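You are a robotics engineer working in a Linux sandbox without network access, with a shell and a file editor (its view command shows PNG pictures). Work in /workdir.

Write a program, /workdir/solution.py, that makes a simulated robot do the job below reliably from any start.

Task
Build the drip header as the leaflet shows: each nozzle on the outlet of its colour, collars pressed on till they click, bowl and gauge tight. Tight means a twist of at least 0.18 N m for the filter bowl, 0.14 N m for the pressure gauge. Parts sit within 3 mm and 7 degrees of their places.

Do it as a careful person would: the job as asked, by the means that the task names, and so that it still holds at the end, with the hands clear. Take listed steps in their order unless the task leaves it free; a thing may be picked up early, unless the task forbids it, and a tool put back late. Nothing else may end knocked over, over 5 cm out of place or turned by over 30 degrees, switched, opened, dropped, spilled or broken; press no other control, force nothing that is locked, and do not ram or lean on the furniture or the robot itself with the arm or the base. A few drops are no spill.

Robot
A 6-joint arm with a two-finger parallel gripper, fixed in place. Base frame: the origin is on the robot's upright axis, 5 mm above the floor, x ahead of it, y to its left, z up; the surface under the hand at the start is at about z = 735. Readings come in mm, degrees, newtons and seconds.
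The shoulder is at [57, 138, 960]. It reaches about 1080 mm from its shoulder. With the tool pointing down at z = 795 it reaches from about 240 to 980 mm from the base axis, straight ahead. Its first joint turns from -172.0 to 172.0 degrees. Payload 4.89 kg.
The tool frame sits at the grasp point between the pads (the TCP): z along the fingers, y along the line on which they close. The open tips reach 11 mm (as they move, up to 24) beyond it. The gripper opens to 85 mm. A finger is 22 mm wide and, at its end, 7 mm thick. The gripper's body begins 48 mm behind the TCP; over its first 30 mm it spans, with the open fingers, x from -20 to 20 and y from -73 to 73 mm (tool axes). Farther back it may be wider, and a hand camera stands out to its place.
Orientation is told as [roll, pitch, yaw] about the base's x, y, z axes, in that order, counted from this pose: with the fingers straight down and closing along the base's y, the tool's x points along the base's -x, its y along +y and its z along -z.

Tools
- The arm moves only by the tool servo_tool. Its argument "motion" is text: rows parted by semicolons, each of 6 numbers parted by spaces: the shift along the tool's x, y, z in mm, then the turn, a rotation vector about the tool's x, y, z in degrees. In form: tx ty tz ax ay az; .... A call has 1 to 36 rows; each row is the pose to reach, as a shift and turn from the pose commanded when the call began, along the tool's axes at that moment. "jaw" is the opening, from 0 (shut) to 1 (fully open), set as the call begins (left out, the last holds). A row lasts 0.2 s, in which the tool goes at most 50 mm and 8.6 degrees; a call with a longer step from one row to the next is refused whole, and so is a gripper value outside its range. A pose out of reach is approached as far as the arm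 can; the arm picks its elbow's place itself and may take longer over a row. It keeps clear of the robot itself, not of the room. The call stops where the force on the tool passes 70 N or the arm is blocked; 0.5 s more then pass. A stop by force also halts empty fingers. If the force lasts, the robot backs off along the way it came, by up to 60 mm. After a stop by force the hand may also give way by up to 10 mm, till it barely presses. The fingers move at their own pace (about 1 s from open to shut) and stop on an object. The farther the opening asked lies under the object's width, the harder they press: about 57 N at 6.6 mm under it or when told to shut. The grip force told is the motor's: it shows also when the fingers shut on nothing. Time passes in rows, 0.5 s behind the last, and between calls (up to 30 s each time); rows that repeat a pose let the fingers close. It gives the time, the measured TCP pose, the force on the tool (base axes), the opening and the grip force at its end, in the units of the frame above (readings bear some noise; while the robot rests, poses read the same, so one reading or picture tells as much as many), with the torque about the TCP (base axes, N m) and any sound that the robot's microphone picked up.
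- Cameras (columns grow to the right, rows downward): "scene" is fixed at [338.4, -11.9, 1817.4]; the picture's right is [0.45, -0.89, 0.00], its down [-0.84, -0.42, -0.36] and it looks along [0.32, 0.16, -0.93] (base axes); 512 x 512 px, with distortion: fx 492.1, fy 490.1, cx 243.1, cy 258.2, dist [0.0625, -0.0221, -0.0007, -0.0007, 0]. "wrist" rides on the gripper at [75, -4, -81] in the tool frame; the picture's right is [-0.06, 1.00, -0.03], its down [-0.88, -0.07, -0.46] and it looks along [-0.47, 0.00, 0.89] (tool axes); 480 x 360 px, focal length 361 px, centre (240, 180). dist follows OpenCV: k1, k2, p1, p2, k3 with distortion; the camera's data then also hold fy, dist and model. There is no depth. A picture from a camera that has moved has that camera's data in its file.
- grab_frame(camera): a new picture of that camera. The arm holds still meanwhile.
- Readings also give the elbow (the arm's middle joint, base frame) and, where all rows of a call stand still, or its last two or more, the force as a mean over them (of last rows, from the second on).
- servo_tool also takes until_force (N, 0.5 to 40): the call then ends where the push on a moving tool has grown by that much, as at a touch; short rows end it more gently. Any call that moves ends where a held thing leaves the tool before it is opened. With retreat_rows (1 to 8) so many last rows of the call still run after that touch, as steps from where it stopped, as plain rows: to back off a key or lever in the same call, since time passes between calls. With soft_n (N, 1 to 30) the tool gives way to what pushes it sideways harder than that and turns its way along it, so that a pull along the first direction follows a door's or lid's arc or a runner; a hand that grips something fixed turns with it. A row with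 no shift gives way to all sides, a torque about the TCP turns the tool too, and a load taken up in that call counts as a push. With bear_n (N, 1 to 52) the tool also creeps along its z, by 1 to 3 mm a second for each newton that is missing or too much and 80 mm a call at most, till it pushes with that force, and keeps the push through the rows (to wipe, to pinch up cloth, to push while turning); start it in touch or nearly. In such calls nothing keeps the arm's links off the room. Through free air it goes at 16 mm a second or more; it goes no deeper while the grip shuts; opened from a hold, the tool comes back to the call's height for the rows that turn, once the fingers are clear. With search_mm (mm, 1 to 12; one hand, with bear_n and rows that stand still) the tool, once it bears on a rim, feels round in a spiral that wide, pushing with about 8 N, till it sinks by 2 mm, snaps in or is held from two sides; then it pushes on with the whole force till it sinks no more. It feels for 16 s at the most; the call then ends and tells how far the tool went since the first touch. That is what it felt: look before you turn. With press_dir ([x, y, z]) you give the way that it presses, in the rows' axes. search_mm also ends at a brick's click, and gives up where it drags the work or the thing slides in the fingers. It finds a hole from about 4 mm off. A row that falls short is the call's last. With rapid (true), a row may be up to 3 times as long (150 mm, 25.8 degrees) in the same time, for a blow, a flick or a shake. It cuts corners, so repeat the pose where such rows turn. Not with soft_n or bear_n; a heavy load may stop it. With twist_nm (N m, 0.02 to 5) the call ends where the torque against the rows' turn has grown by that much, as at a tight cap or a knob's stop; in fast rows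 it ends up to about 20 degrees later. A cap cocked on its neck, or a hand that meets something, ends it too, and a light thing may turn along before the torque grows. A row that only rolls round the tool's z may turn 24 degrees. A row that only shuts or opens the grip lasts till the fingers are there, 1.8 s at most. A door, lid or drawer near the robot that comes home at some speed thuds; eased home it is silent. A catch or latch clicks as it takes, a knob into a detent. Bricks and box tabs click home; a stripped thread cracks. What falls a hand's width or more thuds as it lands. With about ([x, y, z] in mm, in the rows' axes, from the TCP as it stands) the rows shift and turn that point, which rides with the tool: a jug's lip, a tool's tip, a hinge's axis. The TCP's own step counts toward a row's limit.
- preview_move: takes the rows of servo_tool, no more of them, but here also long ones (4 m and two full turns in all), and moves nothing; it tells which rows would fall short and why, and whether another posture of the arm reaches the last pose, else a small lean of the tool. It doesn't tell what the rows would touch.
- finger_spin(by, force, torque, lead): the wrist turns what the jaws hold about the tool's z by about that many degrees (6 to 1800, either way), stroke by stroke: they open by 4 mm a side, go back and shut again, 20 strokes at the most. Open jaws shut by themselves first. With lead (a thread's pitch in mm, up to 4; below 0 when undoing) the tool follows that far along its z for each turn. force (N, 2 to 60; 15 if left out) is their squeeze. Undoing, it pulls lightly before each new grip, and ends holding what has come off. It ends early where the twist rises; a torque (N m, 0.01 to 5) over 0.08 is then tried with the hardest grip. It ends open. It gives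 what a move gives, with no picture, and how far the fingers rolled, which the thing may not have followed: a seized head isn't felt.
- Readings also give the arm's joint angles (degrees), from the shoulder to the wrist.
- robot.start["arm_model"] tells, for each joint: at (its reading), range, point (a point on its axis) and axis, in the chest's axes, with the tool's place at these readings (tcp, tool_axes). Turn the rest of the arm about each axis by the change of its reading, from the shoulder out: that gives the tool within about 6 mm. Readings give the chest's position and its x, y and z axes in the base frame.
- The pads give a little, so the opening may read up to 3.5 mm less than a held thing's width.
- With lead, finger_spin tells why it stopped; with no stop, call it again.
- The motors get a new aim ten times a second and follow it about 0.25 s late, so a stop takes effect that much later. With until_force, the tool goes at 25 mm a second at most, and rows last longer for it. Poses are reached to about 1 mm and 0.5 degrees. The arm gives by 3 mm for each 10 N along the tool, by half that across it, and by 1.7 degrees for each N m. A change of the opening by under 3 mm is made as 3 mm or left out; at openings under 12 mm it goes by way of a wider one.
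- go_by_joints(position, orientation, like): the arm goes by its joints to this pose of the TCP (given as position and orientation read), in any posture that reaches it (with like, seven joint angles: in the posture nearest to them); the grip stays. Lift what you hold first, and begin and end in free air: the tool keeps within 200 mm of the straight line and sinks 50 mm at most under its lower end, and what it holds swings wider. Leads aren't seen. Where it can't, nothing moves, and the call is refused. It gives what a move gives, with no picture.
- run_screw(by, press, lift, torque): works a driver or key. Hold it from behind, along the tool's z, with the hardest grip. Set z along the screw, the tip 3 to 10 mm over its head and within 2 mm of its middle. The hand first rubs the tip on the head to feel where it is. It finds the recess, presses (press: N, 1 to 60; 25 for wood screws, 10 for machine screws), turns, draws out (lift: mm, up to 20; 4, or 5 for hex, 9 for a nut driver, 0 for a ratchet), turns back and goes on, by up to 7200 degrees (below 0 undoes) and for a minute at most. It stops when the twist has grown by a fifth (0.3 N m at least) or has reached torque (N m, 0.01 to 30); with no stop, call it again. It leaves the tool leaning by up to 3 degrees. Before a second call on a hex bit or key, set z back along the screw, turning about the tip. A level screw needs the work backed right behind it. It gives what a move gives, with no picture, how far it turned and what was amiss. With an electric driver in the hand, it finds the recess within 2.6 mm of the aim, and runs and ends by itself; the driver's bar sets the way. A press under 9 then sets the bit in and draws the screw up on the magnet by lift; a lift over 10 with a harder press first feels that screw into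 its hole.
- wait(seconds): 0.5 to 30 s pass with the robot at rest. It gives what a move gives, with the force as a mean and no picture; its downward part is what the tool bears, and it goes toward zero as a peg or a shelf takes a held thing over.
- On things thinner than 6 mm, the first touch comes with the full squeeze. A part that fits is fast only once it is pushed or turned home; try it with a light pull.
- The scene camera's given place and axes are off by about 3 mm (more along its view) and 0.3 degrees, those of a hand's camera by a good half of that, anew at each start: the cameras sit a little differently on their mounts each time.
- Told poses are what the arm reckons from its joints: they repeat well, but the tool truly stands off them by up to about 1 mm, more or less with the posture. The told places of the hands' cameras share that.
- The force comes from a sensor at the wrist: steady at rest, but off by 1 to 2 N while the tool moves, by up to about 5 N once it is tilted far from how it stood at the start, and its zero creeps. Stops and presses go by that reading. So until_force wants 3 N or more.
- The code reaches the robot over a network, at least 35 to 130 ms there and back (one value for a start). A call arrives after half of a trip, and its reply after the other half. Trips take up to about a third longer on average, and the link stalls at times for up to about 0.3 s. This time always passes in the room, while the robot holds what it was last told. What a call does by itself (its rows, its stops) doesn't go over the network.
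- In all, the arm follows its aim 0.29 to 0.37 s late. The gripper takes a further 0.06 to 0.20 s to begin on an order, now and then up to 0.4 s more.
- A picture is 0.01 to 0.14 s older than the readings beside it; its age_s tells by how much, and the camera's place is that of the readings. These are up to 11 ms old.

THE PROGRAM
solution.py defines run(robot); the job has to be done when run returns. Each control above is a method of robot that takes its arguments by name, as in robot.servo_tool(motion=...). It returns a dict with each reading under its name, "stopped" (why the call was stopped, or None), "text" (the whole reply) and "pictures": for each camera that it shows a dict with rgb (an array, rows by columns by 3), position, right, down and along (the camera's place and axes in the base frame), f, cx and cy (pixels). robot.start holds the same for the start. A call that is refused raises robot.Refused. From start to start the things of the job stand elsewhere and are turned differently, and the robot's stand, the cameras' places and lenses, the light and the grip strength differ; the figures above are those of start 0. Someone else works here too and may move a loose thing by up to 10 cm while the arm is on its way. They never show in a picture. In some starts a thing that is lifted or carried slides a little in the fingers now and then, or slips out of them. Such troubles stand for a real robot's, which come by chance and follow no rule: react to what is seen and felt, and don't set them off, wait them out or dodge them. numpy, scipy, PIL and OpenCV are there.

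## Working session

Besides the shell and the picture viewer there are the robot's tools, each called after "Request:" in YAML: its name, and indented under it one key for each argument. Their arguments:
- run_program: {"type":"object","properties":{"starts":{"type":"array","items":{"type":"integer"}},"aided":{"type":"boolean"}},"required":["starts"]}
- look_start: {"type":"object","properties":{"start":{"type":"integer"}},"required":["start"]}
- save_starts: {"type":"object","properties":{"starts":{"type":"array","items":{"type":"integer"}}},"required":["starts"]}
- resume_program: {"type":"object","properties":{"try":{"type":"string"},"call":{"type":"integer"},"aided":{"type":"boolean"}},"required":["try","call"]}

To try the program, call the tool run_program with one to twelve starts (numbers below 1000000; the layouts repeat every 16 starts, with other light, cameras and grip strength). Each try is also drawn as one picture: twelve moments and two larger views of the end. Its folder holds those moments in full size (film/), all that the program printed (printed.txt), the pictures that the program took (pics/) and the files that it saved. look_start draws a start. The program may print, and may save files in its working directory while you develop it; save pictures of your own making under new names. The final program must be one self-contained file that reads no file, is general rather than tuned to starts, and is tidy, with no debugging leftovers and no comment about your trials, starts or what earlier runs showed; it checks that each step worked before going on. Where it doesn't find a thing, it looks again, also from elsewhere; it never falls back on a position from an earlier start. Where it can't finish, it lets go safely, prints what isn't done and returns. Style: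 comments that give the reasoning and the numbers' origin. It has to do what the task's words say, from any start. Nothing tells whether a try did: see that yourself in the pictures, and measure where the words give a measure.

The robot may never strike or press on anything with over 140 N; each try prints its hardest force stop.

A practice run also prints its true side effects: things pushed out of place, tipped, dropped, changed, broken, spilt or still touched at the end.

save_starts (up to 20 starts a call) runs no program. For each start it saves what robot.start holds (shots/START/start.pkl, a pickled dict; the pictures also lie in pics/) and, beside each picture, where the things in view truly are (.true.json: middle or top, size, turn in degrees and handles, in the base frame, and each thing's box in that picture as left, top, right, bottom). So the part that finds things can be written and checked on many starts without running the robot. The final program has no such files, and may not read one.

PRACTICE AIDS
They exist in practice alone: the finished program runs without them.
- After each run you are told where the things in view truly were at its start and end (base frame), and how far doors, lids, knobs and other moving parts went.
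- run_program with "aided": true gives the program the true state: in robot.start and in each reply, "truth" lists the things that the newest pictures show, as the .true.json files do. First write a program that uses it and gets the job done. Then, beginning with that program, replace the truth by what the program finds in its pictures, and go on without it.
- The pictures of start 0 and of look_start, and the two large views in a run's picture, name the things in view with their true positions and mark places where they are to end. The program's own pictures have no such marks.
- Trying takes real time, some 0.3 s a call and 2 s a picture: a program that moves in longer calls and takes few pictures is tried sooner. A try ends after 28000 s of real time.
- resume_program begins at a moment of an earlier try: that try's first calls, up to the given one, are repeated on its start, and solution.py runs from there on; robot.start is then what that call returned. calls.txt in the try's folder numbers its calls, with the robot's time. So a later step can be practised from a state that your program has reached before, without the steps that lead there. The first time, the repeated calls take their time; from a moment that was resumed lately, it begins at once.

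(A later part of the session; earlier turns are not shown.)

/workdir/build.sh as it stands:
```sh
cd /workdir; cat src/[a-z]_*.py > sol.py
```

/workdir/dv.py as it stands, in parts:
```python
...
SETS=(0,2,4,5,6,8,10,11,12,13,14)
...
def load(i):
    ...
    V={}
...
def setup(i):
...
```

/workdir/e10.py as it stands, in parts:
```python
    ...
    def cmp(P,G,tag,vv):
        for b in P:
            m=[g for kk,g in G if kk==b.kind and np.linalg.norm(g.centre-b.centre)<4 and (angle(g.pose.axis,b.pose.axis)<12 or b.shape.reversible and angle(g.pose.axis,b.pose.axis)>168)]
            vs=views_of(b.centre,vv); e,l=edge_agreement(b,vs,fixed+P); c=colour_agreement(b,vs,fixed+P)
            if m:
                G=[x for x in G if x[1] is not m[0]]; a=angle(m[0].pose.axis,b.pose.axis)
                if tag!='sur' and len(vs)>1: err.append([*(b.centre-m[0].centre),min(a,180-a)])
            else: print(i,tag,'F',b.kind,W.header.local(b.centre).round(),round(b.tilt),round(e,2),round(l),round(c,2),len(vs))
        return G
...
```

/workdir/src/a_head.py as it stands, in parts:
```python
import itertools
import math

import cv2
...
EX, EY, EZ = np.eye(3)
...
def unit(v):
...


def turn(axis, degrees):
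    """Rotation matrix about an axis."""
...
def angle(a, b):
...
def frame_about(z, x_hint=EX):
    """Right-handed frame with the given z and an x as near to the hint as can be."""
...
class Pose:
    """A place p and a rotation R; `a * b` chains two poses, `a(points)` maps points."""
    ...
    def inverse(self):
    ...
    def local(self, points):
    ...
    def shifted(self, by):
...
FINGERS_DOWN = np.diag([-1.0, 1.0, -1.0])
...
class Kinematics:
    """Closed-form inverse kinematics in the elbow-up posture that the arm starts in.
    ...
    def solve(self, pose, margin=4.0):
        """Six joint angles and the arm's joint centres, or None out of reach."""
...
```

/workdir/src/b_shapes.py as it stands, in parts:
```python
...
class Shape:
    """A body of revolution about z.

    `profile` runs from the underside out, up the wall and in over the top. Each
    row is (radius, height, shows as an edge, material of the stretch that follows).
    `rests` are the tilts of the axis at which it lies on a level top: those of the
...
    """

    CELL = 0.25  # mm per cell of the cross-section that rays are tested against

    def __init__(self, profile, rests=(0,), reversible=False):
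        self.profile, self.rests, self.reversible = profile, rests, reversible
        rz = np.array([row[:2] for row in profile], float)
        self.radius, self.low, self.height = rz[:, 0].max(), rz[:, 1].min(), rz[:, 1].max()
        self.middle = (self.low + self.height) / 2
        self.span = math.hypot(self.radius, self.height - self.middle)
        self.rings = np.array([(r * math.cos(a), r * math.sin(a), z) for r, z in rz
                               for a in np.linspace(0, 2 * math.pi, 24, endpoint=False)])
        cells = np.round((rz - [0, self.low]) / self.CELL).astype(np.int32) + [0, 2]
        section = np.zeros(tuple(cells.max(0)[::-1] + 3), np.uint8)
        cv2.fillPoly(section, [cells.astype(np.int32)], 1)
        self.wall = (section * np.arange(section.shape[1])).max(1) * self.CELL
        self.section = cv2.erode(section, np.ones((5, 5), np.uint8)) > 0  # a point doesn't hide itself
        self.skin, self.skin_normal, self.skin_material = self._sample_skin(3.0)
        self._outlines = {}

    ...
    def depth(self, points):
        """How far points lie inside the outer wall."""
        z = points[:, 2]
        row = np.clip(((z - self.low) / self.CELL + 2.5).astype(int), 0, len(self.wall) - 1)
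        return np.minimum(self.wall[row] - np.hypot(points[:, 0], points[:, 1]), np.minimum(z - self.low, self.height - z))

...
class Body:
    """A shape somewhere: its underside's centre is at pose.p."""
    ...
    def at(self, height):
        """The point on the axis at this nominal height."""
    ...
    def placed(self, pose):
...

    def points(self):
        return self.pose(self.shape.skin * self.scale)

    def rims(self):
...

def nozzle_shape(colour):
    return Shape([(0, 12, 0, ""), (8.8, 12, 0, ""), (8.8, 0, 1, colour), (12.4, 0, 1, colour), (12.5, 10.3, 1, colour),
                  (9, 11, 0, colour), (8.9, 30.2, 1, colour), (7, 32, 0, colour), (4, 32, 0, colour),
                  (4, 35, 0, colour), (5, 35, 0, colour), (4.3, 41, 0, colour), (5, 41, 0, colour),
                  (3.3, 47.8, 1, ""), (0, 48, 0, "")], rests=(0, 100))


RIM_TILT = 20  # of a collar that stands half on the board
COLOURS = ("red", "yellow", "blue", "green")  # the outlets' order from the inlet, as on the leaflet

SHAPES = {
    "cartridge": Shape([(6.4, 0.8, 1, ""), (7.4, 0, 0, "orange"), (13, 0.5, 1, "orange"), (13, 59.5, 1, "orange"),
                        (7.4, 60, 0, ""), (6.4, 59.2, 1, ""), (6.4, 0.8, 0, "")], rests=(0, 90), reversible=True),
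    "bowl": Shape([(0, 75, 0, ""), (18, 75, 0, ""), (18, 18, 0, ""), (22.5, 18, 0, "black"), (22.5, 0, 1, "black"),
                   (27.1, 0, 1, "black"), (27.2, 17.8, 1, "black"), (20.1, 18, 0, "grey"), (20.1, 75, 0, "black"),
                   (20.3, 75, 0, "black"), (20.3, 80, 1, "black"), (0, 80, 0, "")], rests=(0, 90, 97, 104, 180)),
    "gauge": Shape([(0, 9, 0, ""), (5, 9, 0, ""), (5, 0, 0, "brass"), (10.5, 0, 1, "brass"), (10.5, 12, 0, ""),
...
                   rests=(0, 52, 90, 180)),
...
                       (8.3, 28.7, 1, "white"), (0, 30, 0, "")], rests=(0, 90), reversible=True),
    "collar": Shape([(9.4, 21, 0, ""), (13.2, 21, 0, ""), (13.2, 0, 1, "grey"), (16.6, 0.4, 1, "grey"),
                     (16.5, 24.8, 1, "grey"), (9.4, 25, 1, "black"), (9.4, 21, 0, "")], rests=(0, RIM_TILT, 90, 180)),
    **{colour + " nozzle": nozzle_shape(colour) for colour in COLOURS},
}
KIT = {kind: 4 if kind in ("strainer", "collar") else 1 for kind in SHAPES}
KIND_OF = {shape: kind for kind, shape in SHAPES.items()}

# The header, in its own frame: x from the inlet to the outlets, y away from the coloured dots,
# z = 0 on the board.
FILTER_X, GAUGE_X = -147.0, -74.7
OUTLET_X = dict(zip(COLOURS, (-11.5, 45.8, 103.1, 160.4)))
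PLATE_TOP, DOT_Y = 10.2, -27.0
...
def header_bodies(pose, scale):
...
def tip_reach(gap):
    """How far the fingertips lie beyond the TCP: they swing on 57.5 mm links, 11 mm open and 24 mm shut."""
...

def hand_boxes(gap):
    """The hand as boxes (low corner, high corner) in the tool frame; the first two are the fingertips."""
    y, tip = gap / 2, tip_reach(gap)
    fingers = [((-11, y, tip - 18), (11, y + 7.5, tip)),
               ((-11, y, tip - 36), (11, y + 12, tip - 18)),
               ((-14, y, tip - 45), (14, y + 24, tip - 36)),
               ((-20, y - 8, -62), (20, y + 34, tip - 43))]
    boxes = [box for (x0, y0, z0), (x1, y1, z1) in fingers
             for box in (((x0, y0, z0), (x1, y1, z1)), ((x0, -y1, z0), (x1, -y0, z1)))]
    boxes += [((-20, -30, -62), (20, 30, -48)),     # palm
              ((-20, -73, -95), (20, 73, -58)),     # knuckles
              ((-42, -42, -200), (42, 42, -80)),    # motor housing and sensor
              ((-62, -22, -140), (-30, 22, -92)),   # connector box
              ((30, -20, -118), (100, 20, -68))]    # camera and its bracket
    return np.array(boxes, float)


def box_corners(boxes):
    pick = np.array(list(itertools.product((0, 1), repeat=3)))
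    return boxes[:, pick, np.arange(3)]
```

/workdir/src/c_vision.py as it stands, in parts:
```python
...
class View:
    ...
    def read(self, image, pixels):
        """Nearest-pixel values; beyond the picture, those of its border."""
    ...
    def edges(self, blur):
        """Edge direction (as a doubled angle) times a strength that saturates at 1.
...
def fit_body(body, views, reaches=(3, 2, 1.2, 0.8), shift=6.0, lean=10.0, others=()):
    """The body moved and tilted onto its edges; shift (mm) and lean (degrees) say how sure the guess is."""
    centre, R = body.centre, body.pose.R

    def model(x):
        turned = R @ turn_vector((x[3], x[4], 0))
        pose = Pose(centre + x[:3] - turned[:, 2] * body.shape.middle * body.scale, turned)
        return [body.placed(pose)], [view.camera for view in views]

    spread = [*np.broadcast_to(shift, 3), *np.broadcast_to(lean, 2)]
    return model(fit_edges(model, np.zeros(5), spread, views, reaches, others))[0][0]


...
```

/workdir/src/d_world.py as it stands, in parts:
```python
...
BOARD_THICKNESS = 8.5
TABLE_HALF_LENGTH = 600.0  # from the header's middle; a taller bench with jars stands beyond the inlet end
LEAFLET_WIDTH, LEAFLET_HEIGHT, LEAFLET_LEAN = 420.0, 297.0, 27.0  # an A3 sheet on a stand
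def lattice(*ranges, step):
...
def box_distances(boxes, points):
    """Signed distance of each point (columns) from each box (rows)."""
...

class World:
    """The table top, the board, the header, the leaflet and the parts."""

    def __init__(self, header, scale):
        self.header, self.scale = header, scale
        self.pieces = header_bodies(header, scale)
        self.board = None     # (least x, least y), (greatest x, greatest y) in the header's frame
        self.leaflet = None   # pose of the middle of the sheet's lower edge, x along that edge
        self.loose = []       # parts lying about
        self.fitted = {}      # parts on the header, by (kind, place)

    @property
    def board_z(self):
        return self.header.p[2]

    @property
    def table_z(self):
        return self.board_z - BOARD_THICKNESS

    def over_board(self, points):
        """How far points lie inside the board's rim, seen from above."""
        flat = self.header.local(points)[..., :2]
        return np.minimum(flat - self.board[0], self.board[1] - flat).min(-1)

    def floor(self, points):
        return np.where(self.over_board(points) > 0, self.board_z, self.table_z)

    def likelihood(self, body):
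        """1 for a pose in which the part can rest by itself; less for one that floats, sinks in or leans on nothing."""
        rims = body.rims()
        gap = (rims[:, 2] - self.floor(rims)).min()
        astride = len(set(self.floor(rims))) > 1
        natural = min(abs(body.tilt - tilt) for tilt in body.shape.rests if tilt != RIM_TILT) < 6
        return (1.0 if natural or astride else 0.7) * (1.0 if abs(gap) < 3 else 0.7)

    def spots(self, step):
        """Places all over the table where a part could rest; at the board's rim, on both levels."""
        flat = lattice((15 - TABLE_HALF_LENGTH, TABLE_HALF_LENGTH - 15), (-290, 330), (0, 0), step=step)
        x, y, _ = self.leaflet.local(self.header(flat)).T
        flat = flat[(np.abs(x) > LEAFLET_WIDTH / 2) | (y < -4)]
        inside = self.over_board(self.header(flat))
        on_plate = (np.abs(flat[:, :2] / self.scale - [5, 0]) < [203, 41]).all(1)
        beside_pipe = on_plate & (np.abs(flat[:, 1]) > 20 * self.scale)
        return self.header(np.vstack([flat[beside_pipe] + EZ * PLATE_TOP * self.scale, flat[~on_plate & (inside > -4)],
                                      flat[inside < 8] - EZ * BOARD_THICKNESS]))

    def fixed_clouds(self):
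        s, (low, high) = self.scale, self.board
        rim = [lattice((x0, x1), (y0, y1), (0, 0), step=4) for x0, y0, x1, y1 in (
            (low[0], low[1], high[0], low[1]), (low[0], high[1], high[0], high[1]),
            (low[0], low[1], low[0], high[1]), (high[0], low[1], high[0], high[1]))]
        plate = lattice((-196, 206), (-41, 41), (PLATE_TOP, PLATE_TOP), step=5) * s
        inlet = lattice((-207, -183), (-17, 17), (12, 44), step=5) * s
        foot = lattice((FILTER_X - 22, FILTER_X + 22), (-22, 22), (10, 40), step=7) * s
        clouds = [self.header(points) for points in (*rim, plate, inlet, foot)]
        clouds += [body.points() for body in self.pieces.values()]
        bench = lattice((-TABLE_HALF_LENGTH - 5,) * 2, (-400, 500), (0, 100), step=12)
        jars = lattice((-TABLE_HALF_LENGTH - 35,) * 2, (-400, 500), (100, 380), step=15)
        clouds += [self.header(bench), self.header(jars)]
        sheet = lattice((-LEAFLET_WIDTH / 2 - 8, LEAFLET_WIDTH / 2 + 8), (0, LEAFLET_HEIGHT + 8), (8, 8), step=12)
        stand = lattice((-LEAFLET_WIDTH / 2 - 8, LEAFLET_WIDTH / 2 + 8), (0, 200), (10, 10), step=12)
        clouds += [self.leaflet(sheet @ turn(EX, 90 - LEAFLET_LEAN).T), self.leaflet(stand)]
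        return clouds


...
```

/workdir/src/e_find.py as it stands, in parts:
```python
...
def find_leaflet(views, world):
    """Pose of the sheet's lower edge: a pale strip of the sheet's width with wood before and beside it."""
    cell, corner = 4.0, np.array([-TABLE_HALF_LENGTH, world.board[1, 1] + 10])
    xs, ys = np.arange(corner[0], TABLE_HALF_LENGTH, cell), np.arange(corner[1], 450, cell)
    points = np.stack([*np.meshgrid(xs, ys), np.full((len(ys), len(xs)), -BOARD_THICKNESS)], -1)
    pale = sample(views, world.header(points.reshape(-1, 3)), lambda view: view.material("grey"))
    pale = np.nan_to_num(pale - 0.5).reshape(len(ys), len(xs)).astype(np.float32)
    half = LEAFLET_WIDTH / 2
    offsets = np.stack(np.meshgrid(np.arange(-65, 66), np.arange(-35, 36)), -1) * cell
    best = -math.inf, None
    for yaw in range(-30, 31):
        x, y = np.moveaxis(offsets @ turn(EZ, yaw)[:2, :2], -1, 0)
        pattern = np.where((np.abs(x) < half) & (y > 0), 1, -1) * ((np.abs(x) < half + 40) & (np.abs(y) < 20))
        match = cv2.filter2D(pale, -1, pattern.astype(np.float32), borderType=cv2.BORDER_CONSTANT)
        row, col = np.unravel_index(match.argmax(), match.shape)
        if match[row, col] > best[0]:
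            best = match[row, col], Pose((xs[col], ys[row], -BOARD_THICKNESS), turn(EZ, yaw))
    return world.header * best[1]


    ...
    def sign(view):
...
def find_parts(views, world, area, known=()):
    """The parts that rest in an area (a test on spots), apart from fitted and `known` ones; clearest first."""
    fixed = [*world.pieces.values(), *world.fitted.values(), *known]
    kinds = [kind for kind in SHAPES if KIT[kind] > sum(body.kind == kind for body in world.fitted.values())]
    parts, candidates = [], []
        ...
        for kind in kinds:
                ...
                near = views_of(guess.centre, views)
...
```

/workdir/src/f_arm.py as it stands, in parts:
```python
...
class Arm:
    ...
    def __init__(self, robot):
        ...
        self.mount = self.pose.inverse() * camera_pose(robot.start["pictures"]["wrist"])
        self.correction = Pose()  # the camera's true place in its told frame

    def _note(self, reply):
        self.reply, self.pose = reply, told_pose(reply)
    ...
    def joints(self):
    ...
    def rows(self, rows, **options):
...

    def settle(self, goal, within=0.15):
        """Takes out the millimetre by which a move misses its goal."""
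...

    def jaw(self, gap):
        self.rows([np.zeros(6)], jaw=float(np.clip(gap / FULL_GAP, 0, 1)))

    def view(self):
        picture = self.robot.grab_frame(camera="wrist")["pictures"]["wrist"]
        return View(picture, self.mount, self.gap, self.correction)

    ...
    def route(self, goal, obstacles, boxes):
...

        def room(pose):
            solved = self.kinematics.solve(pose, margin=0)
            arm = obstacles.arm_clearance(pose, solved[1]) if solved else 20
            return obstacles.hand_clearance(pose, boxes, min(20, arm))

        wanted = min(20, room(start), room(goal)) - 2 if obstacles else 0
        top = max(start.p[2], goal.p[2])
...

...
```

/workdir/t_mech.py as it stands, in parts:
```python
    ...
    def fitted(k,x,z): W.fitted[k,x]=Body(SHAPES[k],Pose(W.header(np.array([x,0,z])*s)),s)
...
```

```bash
cd /workdir && python3 - <<'E'
p='src/c_vision.py'; s=open(p).read()
s=s.replace('''    """The body moved and tilted onto its edges; shift (mm) and lean (degrees) say how sure the guess is."""''',
'''    """The body moved and tilted onto its edges.

    `shift` (mm) and `lean` (degrees) say how sure the guess is, as one number or one for each of the body's axes.
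    """''')
s=s.replace("pose = Pose(centre + x[:3] - turned","pose = Pose(centre + R @ x[:3] - turned")
open(p,'w').write(s)

p='src/b_shapes.py'; s=open(p).read()
s=s.replace('''    def __init__(self, profile, rests=(0,), reversible=False):
        self.profile, self.rests, self.reversible = profile, rests, reversible
''','''    def __init__(self, profile, walls=(), rests=(), reversible=False):
        self.profile, self.walls, self.rests, self.reversible = profile, walls, rests, reversible
''')
s=s.replace('''    `rests` are the tilts of the axis at which it lies on a level top: those of the
    faces of its convex hull, or astride the board's rim. A reversible body is the same at both ends.
''','''    `walls` are the straight stretches to grip it by, as (radius, from, to). `rests` are
    the tilts of the axis at which it can lie: on a face of its convex hull, or astride
    the board's rim. A reversible body is the same at both ends.
''')
s=s.replace("self.wall =","self.girth =").replace("len(self.wall)","len(self.girth)").replace("self.wall[row]","self.girth[row]")
a=s.index('def nozzle_shape'); b=s.index('KIT = {')
s=s[:a]+'''def nozzle_shape(colour):
    return Shape([(0, 12, 0, ""), (8.8, 12, 0, ""), (8.8, 0, 1, colour), (12.4, 0, 1, colour), (12.5, 10.3, 1, colour),
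                  (9, 11, 0, colour), (8.9, 30.2, 1, colour), (7, 32, 0, colour), (4, 32, 0, colour),
                  (4, 35, 0, colour), (5, 35, 0, colour), (4.3, 41, 0, colour), (5, 41, 0, colour),
                  (3.3, 47.8, 1, ""), (0, 48, 0, "")],
                 walls=[(8.9, 11, 30), (12.5, 0, 10)], rests=(0, 100))


RIM_TILT = 20  # of a collar that stands half on the board
COLOURS = ("red", "yellow", "blue", "green")  # the outlets' order from the inlet, as on the leaflet

SHAPES = {
    "cartridge": Shape([(6.4, 0.8, 1, ""), (7.4, 0, 0, "orange"), (13, 0.5, 1, "orange"), (13, 59.5, 1, "orange"),
                        (7.4, 60, 0, ""), (6.4, 59.2, 1, ""), (6.4, 0.8, 0, "")],
                       walls=[(13, 1, 59)], rests=(0, 90), reversible=True),
    "bowl": Shape([(0, 75, 0, ""), (18, 75, 0, ""), (18, 18, 0, ""), (22.5, 18, 0, "black"), (22.5, 0, 1, "black"),
                   (27.1, 0, 1, "black"), (27.2, 17.8, 1, "black"), (20.1, 18, 0, "grey"), (20.1, 75, 0, "black"),
                   (20.3, 75, 0, "black"), (20.3, 80, 1, "black"), (0, 80, 0, "")],
                  walls=[(20.1, 19, 80), (27.2, 0, 18)], rests=(0, 90, 97, 104, 180)),
    "gauge": Shape([(0, 9, 0, ""), (5, 9, 0, ""), (5, 0, 0, "brass"), (10.5, 0, 1, "brass"), (10.5, 12, 0, ""),
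                    (21, 12.3, 1, ""), (21, 27.5, 0, ""), (19.3, 29.2, 1, "white"), (0, 29.2, 0, "")],
                   walls=[(20.8, 12, 28)], rests=(0, 52, 90, 180)),
    "strainer": Shape([(0, 0, 0, "white"), (8.3, 1.3, 1, "white"), (8.2, 4.9, 1, ""), (8.2, 25.1, 1, "white"),
                       (8.3, 28.7, 1, "white"), (0, 30, 0, "")],
                      walls=[(8.25, 1, 29)], rests=(0, 90), reversible=True),
    "collar": Shape([(9.4, 21, 0, ""), (13.2, 21, 0, ""), (13.2, 0, 1, "grey"), (16.6, 0.4, 1, "grey"),
                     (16.5, 24.8, 1, "grey"), (9.4, 25, 1, "black"), (9.4, 21, 0, "")],
                    walls=[(16.8, 1, 24)], rests=(0, RIM_TILT, 90, 180)),
    **{colour + " nozzle": nozzle_shape(colour) for colour in COLOURS},
}
'''+s[b:]
s=s.replace('''    def points(self):
        return self.pose(self.shape.skin * self.scale)
''','''    def moved(self, by):
        return self.placed(by * self.pose)

    def reversed(self):
        return self.placed(Pose(self.at(self.shape.height), self.pose.R @ turn(EY, 180)))

    def points(self):
        return self.pose(np.vstack([self.shape.skin, self.shape.rings]) * self.scale)
''')
a=s.index('def hand_boxes'); b=s.index('def box_corners')
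s=s[:a]+'''def hand_boxes(gap, padded=False):
    """The hand as boxes (low corner, high corner) in the tool frame; the first four are the fingers' ends.

    Fingers may pass close to things; padding keeps the bulkier and less well known rest farther off.
    """
    y, tip = gap / 2, tip_reach(gap)
    fingers = [((-11, y, tip - 18), (11, y + 7.5, tip)),
               ((-11, y, tip - 36), (11, y + 12, tip - 18)),
               ((-14, y + 2, tip - 45), (14, y + 24, tip - 36)),
               ((-20, y - 8, -62), (20, y + 34, tip - 43))]
    boxes = [box for (x0, y0, z0), (x1, y1, z1) in fingers
             for box in (((x0, y0, z0), (x1, y1, z1)), ((x0, -y1, z0), (x1, -y0, z1)))]
    boxes += [((-20, -30, -62), (20, 30, -48)),     # palm
              ((-20, -73, -95), (20, 73, -58)),     # knuckles
              ((-42, -42, -200), (42, 42, -80)),    # motor housing and sensor
              ((-62, -22, -140), (-30, 22, -92)),   # connector box
              ((30, -20, -118), (100, 20, -68))]    # camera and its bracket
    padding = np.array([0] * 4 + [2] * 4 + [5] * 5) * padded
    return np.array(boxes, float) + padding[:, None, None] * [[-1], [1]]


'''+s[b:]
open(p,'w').write(s)

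p='src/d_world.py'; s=open(p).read()
a=s.index('class World')
s=s[:a]+'''class World:
    """The table top, the board, the header, the leaflet and the parts."""

    def __init__(self, header, scale):
        self.frame = header   # where the header was found; board and table lie square with that
        self.header = header  # where it is now: it stands loose on the board
        self.scale = scale
        self.pieces = header_bodies(header, scale)
        self.board = None     # (least x, least y), (greatest x, greatest y) in the frame
        self.leaflet = None   # pose of the middle of the sheet's lower edge, x along that edge
        self.loose = []       # parts lying about
        self.fitted = []      # parts on the header

    def move_header(self, pose):
        self.fitted = [body.moved(pose * self.header.inverse()) for body in self.fitted]
        self.header, self.pieces = pose, header_bodies(pose, self.scale)

    def on_header(self, x, z):
        return self.header(np.array([x, 0, z]) * self.scale)

    @property
    def assembly(self):
        return [*self.pieces.values(), *self.fitted]

    @property
    def board_z(self):
        return self.frame.p[2]

    def over_board(self, points):
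        """How far points lie inside the board's rim, seen from above."""
        flat = self.frame.local(points)[..., :2]
        return np.minimum(flat - self.board[0], self.board[1] - flat).min(-1)

    def over_plate(self, points):
        return (np.abs(self.header.local(points)[..., :2] / self.scale - [5, 0]) < [201, 41]).all(-1)

    def floor(self, points):
        """Height of what lies beneath: table, board or the header's plate."""
        return self.board_z + np.where(self.over_plate(points), PLATE_TOP * self.scale,
                                       -BOARD_THICKNESS * (self.over_board(points) < 0))

    def likelihood(self, body):
        """1 for a pose in which the part can rest by itself; less if it floats, sinks in or leans on nothing."""
        rims = body.rims()
        floor = self.floor(rims)
        natural = np.ptp(floor) > 0 or any(abs(body.tilt - tilt) < 6 for tilt in body.shape.rests if tilt != RIM_TILT)
        return (1.0 if natural else 0.7) * (1.0 if abs((rims[:, 2] - floor).min()) < 3 else 0.7)

    def spots(self, step):
        """Places all over the table where a part could rest; at the board's rim, on both levels."""
        spots = self.frame(lattice((15 - TABLE_HALF_LENGTH, TABLE_HALF_LENGTH - 15), (-290, 330), (0, 0), step=step))
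        x, y, _ = self.leaflet.local(spots).T
        under_pipe = self.over_plate(spots) & (np.abs(self.header.local(spots)[:, 1]) < 20 * self.scale)
        spots = spots[((np.abs(x) > LEAFLET_WIDTH / 2) | (y < -4)) & ~under_pipe]
        inside, plate = self.over_board(spots), self.over_plate(spots)
        return np.vstack([spots[plate] + EZ * PLATE_TOP * self.scale, spots[~plate & (inside > -4)],
                          spots[inside < 8] - EZ * BOARD_THICKNESS])

    def furniture(self):
        """Surface points of all that has no Shape."""
        (x0, y0), (x1, y1) = self.board
        rim = [lattice(xs, ys, (0, 0), step=4)
               for xs, ys in (((x0, x1), (y0, y0)), ((x0, x1), (y1, y1)), ((x0, x0), (y0, y1)), ((x1, x1), (y0, y1)))]
        bench = lattice((-TABLE_HALF_LENGTH - 5,) * 2, (-400, 500), (0, 100), step=12)
        jars = lattice((-TABLE_HALF_LENGTH - 35,) * 2, (-400, 500), (100, 380), step=15)
        plate = lattice((-196, 206), (-41, 41), (PLATE_TOP, PLATE_TOP), step=5)
        inlet = lattice((-207, -183), (-17, 17), (12, 44), step=5)
        filter_foot = lattice((FILTER_X - 22, FILTER_X + 22), (-22, 22), (10, 40), step=7)
        across = -LEAFLET_WIDTH / 2 - 8, LEAFLET_WIDTH / 2 + 8  # 8 mm more, for the error of its place
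        sheet = lattice(across, (0, LEAFLET_HEIGHT + 8), (8, 8), step=12) @ turn(EX, 90 - LEAFLET_LEAN).T
        stand = lattice(across, (0, 200), (10, 10), step=12)
        return [self.frame(np.vstack([*rim, bench, jars])), self.leaflet(np.vstack([sheet, stand])),
                self.header(np.vstack([plate, inlet, filter_foot]) * self.scale)]


class Obstacles:
    """Surface points of everything but the named parts, bundled so that far bundles can be skipped."""

    def __init__(self, world, kinematics, without=()):
        self.world, self.kinematics = world, kinematics
        bodies = [body for body in world.loose + world.assembly if body not in without]
        points = np.vstack(world.furniture() + [body.points() for body in bodies])
        cells = np.floor(points / 36).astype(np.int64) @ [1, 1000, 1000000]
        order = np.argsort(cells)
        self.bundles = np.split(points[order], np.flatnonzero(np.diff(cells[order])) + 1)
        self.centres = np.array([(b.min(0) + b.max(0)) / 2 for b in self.bundles])
        self.radii = np.array([np.linalg.norm(b - c, axis=1).max() for b, c in zip(self.bundles, self.centres)])

    def hand_clearance(self, pose, boxes, enough):
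        """Least distance of the boxes from the room; counted only up to `enough`."""
        corners = pose(box_corners(boxes).reshape(-1, 3))
        least = min(enough, (corners[:, 2] - self.world.floor(corners)).min())
        if least < -15:
            return least
        near = np.flatnonzero(np.linalg.norm(self.centres - pose(-70 * EZ), axis=1) < 230)
        close = box_distances(boxes, pose.local(self.centres[near])) - self.radii[near] < least
        if close.any():
            points = np.vstack([self.bundles[i] for i in near[close.any(0)]])
            least = min(least, box_distances(boxes[close.any(1)], pose.local(points)).min())
        return least

    def arm_clearance(self, joints):
        """Least distance of forearm and wrist from the room; their housings fit in 65 mm round the joints."""
        elbow, first, second, centre = joints
        spine = np.array([elbow + share * (first - elbow) for share in (0.5, 0.7, 0.85, 1)] +
                         [(first + second) / 2, second, (second + centre) / 2, centre])
        apart = np.linalg.norm(spine[:, None] - self.centres, axis=2) - self.radii
        return min(apart.min(), spine[:, 2].min() - self.world.board_z - 10) - 65

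    def clearance(self, pose, boxes, enough, margin=4.0):
        """Least distance of the robot from the room, or -inf out of reach."""
        solved = self.kinematics.solve(pose, margin)
        if solved is None:
            return -math.inf
        return self.hand_clearance(pose, boxes, min(enough, self.arm_clearance(solved[1])))
'''
open(p,'w').write(s)

p='src/e_find.py'; s=open(p).read()
s=s.replace("fixed = [*world.pieces.values(), *world.fitted.values(), *known]","fixed = [*world.assembly, *known]").replace("in world.fitted.values())]","in world.fitted)]")
s=s.replace("world.header(points.reshape(-1, 3))","world.frame(points.reshape(-1, 3))").replace("return world.header * best[1]","return world.frame * best[1]")
open(p,'w').write(s)
p='src/a_head.py'; s=open(p).read()
s=s.replace("import itertools\nimport math\n","import functools\nimport itertools\nimport math\nfrom collections import namedtuple\n")
open(p,'w').write(s)

p='src/f_arm.py'; s=open(p).read()
a=s.index('    def settle'); b=s.index('    def jaw')
s=s[:a]+'''    def settle(self, goal):
        """Takes out what it can of a move's miss; the motors' aim changes in steps of a millimetre."""
        for _ in range(3):
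            if np.linalg.norm((goal.p - self.pose.p)[:2]) > 0.55:
                self.line(goal)

    def feel(self, goal, step=4.0, force=6.0):
        """Straight to the goal, but no farther than a touch; tells whether there was one."""
        return bool(self.line(goal, step, until_force=force))

    def stay(self, count, **options):
        return self.rows([np.zeros(6)] * count, **options)

    def ease_off(self, resting_force):
        """Takes the push off the tool: the arm is sprung by 0.3 mm for each newton."""
        self.line(self.pose.shifted(EZ * 0.3 * max(0.0, self.force[2] - resting_force[2])))

'''+s[b:]
s=s.replace("self.rows([np.zeros(6)], jaw=","self.stay(1, jaw=")
s=s.replace('''        self.correction = Pose()  # the camera's true place in its told frame
''','''        self.correction = Pose()  # the camera's true place in its told frame
        self.grey = 140.0         # the board's colour; a middle grey till it has been seen
''').replace("self.gap, self.correction)","self.gap, self.correction, self.grey)")
a=s.index('        def room(pose):'); b=s.index('        wanted =')
s=s[:a]+'''        def room(pose):
            return obstacles.clearance(pose, boxes, 20, margin=0)

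'''+s[b:]
s=s.replace("wanted = min(20, room(start), room(goal))","wanted = min(room(start), room(goal))")
open(p,'w').write(s)
E
cat > src/g_plan.py <<'E'


# --------------------------------------------------------------------------
# Choosing grips and places to set a part down
#
# Parts are fitted from a top grip, with the fingers along their axis. The hand
# can't lie flat on the table, so a part that lies is taken with a slanted hand,
# stood up on a free spot with the hand slanted the other way, and taken anew.
# --------------------------------------------------------------------------

MOST_SLANT = 63.0  # of the tool from the plumb; beyond it the gripper's housing meets the table
LEAST_ROOM, AMPLE_ROOM = 0.8, 3.5  # round the fingers; poses are reached to about 1 mm
APPROACH = 45.0  # length of the slow, straight way to and from a grip

# Height of the fingertips on a part in its top grip: deep, yet clear of what the part goes on or into.
TOP_GRIP = {"cartridge": 35, "bowl": 52, "gauge": 13, "strainer": 15, "collar": 6, "nozzle": 15}

Grip = namedtuple("Grip", "tool width slant merit")  # tool: its pose in the part's frame
Grasp = namedtuple("Grasp", "body grip tool opening way")  # way: the direction in which the hand backs off


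@functools.lru_cache(maxsize=None)
def grips_of(shape, scale):
    """The ways to hold a part across one of its walls, with the tool at any slant to its axis."""
    grips, skin = [], Body(shape, Pose(), scale).points()
    top = TOP_GRIP[KIND_OF[shape].split()[-1]]
    for (radius, low, high), slant in itertools.product(shape.walls, np.arange(-172.5, 181, 7.5)):
        width = 2 * radius * scale
        tip, boxes = tip_reach(width), hand_boxes(width, padded=True)
        line = np.outer(np.arange(low * scale, high * scale), EZ)  # where the pads can touch, a point for each mm
        wider = skin[np.hypot(skin[:, 0], skin[:, 1]) > width / 2 + 0.8]
        R = turn(EY, -slant) @ FINGERS_DOWN
        if slant == 0:
            places = [(0, top + more) for more in (0, 3, 6)]
        else:
            places = itertools.product(np.sign(slant) * np.array([-2, 0, 2, 4.5, 8]), range(low - 8, high + 9, 4))
        for beyond, height in places:  # of the middle of the fingertips' edge: past the axis, and along it
            tool = Pose(np.array([beyond, 0, height * scale]) - tip * R[:, 2], R)
            x, _, z = tool.local(line).T
            inside = np.minimum(11 - np.abs(x), 18 - np.abs(z - tip + 18))  # the pads are 22 by 36 mm
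            contact = (inside > 0).sum()
            if contact < 9 or inside.max() < 3:
                continue
            if len(wider) and box_distances(boxes[:6], tool.local(wider)).min() < 1.5:
                continue
            if box_distances(boxes[6:], tool.local(skin[::3])).min() < 1:
                continue
            lever = abs(line[inside > 0, 2].mean() - shape.middle * scale)
            merit = min(contact, 16) / 8 + min(inside.max(), 6) / 2 - lever / 25 if slant else (top - height) / 6
            grips.append(Grip(tool, width, slant, merit))
    return grips


class Planner:
    """Plans the handling of one part among all the others."""

    def __init__(self, world, kinematics, without=()):
        self.world, self.kinematics = world, kinematics
        self.obstacles = Obstacles(world, kinematics, without)
        self._spots = None

    def _room_for(self, grasp):
        """Least clearance with the fingers shut, and open along the way in."""
        tool, opened = grasp.tool, hand_boxes(grasp.opening, padded=True)
        room = self.obstacles.clearance(tool, hand_boxes(grasp.grip.width, padded=True), AMPLE_ROOM)
        skin = grasp.body.points()[::2]
        for back in (0, 8, 20, APPROACH):
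            if room >= LEAST_ROOM:
                pose = tool.shifted(back * grasp.way)
                room = min(self.obstacles.clearance(pose, opened, room), box_distances(opened[:6], pose.local(skin)).min())
        return room

    def _options(self, body, slants):
        """(merit, grasp) for all grips at the allowed slants, turned about the part's axis; best first."""
        options = []
        outward = unit((body.centre - self.kinematics.foot) * [1, 1, 0])
        grips = [grip for grip in grips_of(body.shape, body.scale) if slants(abs(grip.slant))]
        for end, roll in itertools.product([body, body.reversed()][:1 + body.shape.reversible], range(0, 360, 10)):
            end = end.placed(Pose(end.pose.p, frame_about(end.pose.axis, EZ) @ turn(EZ, roll)))
            closing = end.pose.R[:, 1]
            if abs(closing[2]) > 0.45:
                continue
            way = unit(EZ - closing[2] * closing)
            for grip in grips:
                pointing = end.pose.R @ grip.tool.axis
                if -pointing[2] > math.cos(math.radians(MOST_SLANT)):
                    tool = end.pose * grip.tool
                    # Best are level jaws, an upright hand, little to turn, and the camera on the robot's side.
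                    merit = grip.merit - 3 * abs(closing[2]) - pointing[2] - (grip.slant / 60) ** 2 * (abs(grip.slant) < 65) \
                        - 0.1 * tool.R[:, 0] @ outward
                    options.append((merit, Grasp(end, grip, tool, None, way)))
        return sorted(options, key=lambda option: -option[0])

    def grasp(self, body, slants, usable=lambda grip: True):
        """The best grasp, weighing a millimetre of room like one unit of merit; None if there is none."""
        best, found = -math.inf, None
        for merit, grasp in self._options(body, slants):
            if merit + AMPLE_ROOM <= best:
                break
            if self.kinematics.solve(grasp.tool) is None:
                continue
            widths = {grasp.grip.width + 12, grasp.grip.width + 6, 2 * round(body.shape.radius * body.scale) + 8}
            for opening in sorted(widths, reverse=True):
                room = self._room_for(grasp._replace(opening=opening))
                if room >= LEAST_ROOM and merit + room > best and usable(grasp.grip):
                    best, found = merit + room, grasp._replace(opening=opening)
                if room >= AMPLE_ROOM or room < -4:
                    break
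        return found

    def free_spots(self):
        """Level spots in easy reach, those with the most room round them first."""
        if self._spots is None:
            world, obstacles = self.world, self.obstacles
            spots = world.frame(lattice((-480, 480), (-180, 120), (0, 0), step=30))
            spots[:, 2] = world.floor(spots)
            tall = obstacles.centres[:, 2] > world.board_z + 1
            apart = np.linalg.norm((spots[:, None] - obstacles.centres[tall])[..., :2], axis=2) - obstacles.radii[tall]
            reach = np.linalg.norm((spots - self.kinematics.foot)[:, :2], axis=1)
            merit = np.minimum(apart.min(1), 110) - 0.2 * np.abs(reach - 600)
            fit = (np.abs(world.over_board(spots)) > 45) & (apart.min(1) > 45) & (np.abs(reach - 600) < 250)
            self._spots = []
            for spot in spots[fit][np.argsort(-merit[fit])]:
                if len(self._spots) < 8 and all(np.linalg.norm(spot - other) > 80 for other in self._spots):
                    self._spots.append(spot)
        return self._spots

    def placings(self, held, tilt):
        """Tool poses that set the held part (a body in the tool's frame) down at this tilt; roomy ones first."""
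        axis = turn(EY, tilt)[:, 2]
        level = min((frame_about(axis, side * EY) @ frame_about(held.pose.axis, EY).T for side in (1, -1)),
                    key=lambda R: R[2, 2])  # jaws level, fingers downward
        part = held.moved(Pose(R=level))
        tool = Pose(-np.array([*part.centre[:2], part.rims()[:, 2].min()]), level)
        boxes = hand_boxes(2 * held.shape.radius * held.scale + 12, padded=True)
        shut = hand_boxes(2 * held.shape.walls[0][0] * held.scale)
        if angle(tool.axis, -EZ) > MOST_SLANT + 5 or tool(box_corners(np.vstack([boxes, shut])))[..., 2].min() < LEAST_ROOM:
            return
        for wanted in (15, 2):
            for spot in self.free_spots():
                poses = [Pose(spot, turn(EZ, azimuth)) * tool for azimuth in range(0, 360, 15)]
                poses = [(self.kinematics.solve(pose, margin=7), pose) for pose in poses]
                # A wrist near the middle of its range is the least likely to get in its own way.
                for _, pose in sorted((item for item in poses if item[0]),
                                      key=lambda item: abs(item[0][0][4] - 90) + 0.3 * abs(item[0][0][5])):
                    if self.obstacles.clearance(pose, boxes, 1) > 0.5 and all(
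                            self.obstacles.clearance(pose.shifted(up * EZ), boxes, wanted) >= wanted for up in (15, 80)):
                        yield pose

    def can_place(self, body, tilt):
        """A test on grips: whether the part can be set down at this tilt from them."""
        known = {}

        def test(grip):
            if id(grip) not in known:
                known[id(grip)] = next(self.placings(body.placed(grip.tool.inverse()), tilt), None) is not None
            return known[id(grip)]

        return test

    def next_move(self, body, last_resort=True):
        """(grasp, tilt to set the part down at), with None for the tilt if it is a top grip; None if there is no way."""
        grasp = self.grasp(body, lambda slant: slant == 0)
        if grasp:
            return grasp, None
        grasp = self.grasp(body, lambda slant: 0 < slant < MOST_SLANT, self.can_place(body, 0))
        if grasp:
            return grasp, 0
        if last_resort:  # upside down, hemmed in or pointing the wrong way: lay it where it is easy to get at
            lying = float(np.median([tilt for tilt in body.shape.rests if 80 < tilt < 110]))
            grasp = self.grasp(body, lambda slant: slant > 25, self.can_place(body, lying))
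            if grasp:
                return grasp, lying
        return None
E
sh build.sh; sed -i 's/W.header.local/W.frame.local/g' e10.py; cat > e11.py <<'E'
from dv import *
import sys
K=Kinematics(pickle.load(open('shots/0/start.pkl','rb')))
for i in (list(map(int,sys.argv[1:])) or SETS):
    V,W,G=setup(i); W.loose=[g for _,g in G]; T=time.time()
    for k,g in sorted(G,key=lambda x:(['cartridge','bowl','gauge','strainer','nozzle','collar'].index(x[0].split()[-1]),x[1].tilt)):
        t=time.time(); P=Planner(W,K,[g]); m=P.next_move(g); t=time.time()-t
        if m is None: print(i,k,W.frame.local(g.centre).round(),round(g.tilt),'NONE',round(t,1))
        else:
            gr,tilt=m; room=P._room_for(gr)
            if tilt is not None or room<3.4: print(i,k,W.frame.local(g.centre).round(),round(g.tilt),'->',tilt,'slant',gr.grip.slant,'tooltilt',round(angle(gr.tool.axis,-EZ)),'merit',round(gr.grip.merit,1),'room',round(room,1),'open',round(gr.opening-gr.grip.width),round(t,1))
        W.loose.remove(g)
E
python3 e11.py
```

```text
0 bowl [-299.  -12.   25.] 98 -> 0 slant -60.0 tooltilt 38 merit 4.9 room 3.5 open 23 2.8
0 strainer [-362.  165.   -0.] 89 -> 0 slant -52.5 tooltilt 37 merit 2.6 room 3.4 open 12 0.7
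0 red nozzle [ 321. -117.    2.] 100 -> 0 slant 37.5 tooltilt 63 merit 3.6 room 3.2 open 15 0.5
0 collar [409. 131.  13.] 1 -> 0 slant 15.0 tooltilt 16 merit 4.9 room 3.5 open 12 0.5
2 bowl [-401.   97.   24.] 98 -> 0 slant -60.0 tooltilt 38 merit 5.0 room 3.5 open 24 2.7
2 gauge [-467.  -38.   10.] 53 -> 0 slant 37.5 tooltilt 16 merit 4.8 room 3.5 open 12 0.3
2 blue nozzle [501. 126.   3.] 100 -> 100.0 slant 120.0 tooltilt 20 merit 4.1 room 3.5 open 15 0.3
2 collar [458.  37.  11.] 22 -> 0 slant 15.0 tooltilt 7 merit 4.9 room 3.5 open 12 0.2
4 cartridge [-302.  -79.    5.] 89 -> 0 slant 37.5 tooltilt 53 merit 5.0 room 3.5 open 12 0.7
4 bowl [-340.    7.   24.] 98 -> 0 slant 52.5 tooltilt 46 merit 4.6 room 3.5 open 22 2.7
4 gauge [-257.  172.   13.] 90 -> 0 slant -52.5 tooltilt 42 merit 3.9 room 3.5 open 12 0.6
4 green nozzle [399. 116.  24.] 0 -> 0 slant 15.0 tooltilt 15 merit 4.9 room 3.5 open 16 0.3
4 collar [455.  12.   9.] 15 -> 0 slant 22.5 tooltilt 8 merit 5.0 room 3.5 open 12 0.2
4 collar [267. 147.  10.] 23 -> 0 slant 15.0 tooltilt 8 merit 4.9 room 3.5 open 12 0.2
5 bowl [-332.  168.   21.] 106 -> 97.0 slant 82.5 tooltilt 23 merit 5.0 room 3.5 open 22 2.9
5 collar [422. 120.  13.] 1 -> 0 slant 7.5 tooltilt 8 merit 4.9 room 3.5 open 12 0.3
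6 bowl [-260.  -51.   19.] 106 -> 0 slant -60.0 tooltilt 46 merit 4.9 room 3.5 open 21 2.7
6 collar [420. 103.  12.] 0 -> 0 slant 15.0 tooltilt 15 merit 4.9 room 3.5 open 12 0.6
8 bowl [-300.   39.   23.] 98 -> 0 slant -60.0 tooltilt 38 merit 4.9 room 3.5 open 21 2.8
8 strainer [-234.  -73.   -1.] 89 -> 0 slant -52.5 tooltilt 39 merit 2.5 room 2.9 open 12 1.9
8 strainer [-335.  172.   -1.] 91 -> 0 slant -52.5 tooltilt 36 merit 2.5 room 3.1 open 12 0.8
8 blue nozzle [499. 153.   1.] 101 -> 100.0 slant 97.5 tooltilt 3 merit 4.4 room 3.5 open 15 0.3
8 collar [224. 156.   9.] 24 -> 0 slant 15.0 tooltilt 9 merit 5.0 room 3.5 open 12 0.2
10 strainer [-292.  166.   -0.] 90 -> 0 slant -60.0 tooltilt 30 merit 3.3 room 2.8 open 12 1.5
10 collar [358. 160.   8.] 18 -> 0 slant 30.0 tooltilt 12 merit 4.9 room 3.5 open 12 0.2
11 bowl [-449.   26.   20.] 90 -> 0 slant -60.0 tooltilt 30 merit 4.9 room 3.5 open 23 2.7
11 strainer [-325.  172.    0.] 90 -> 90.0 slant -90.0 tooltilt 0 merit 4.2 room 3.5 open 12 1.5
11 collar [431. 125.  14.] 0 -> 0 slant 7.5 tooltilt 8 merit 4.9 room 3.5 open 12 0.4
12 bowl [-347.  -38.   21.] 103 -> 0 slant -60.0 tooltilt 43 merit 5.0 room 3.5 open 22 2.6
12 gauge [-253.  152.    8.] 52 -> 0 slant 37.5 tooltilt 14 merit 4.8 room 3.5 open 12 0.3
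12 blue nozzle [463. 130.  15.] 1 -> 0 slant 7.5 tooltilt 8 merit 4.9 room 3.5 open 16 0.3
13 bowl [-403.   67.   23.] 98 -> 0 slant -60.0 tooltilt 38 merit 4.9 room 3.5 open 23 2.6
13 blue nozzle [312. 201.   1.] 100 -> 100.0 slant 112.5 tooltilt 13 merit 3.5 room 3.5 open 12 0.3
13 collar [410. 135.  12.] 0 -> 0 slant 15.0 tooltilt 15 merit 4.9 room 3.5 open 12 0.7
14 bowl [-371.  122.   24.] 101 -> 0 slant 52.5 tooltilt 49 merit 4.6 room 3.5 open 23 2.6
14 collar [408. 122.  13.] 1 -> 0 slant 7.5 tooltilt 8 merit 4.9 room 3.5 open 12 0.8
```

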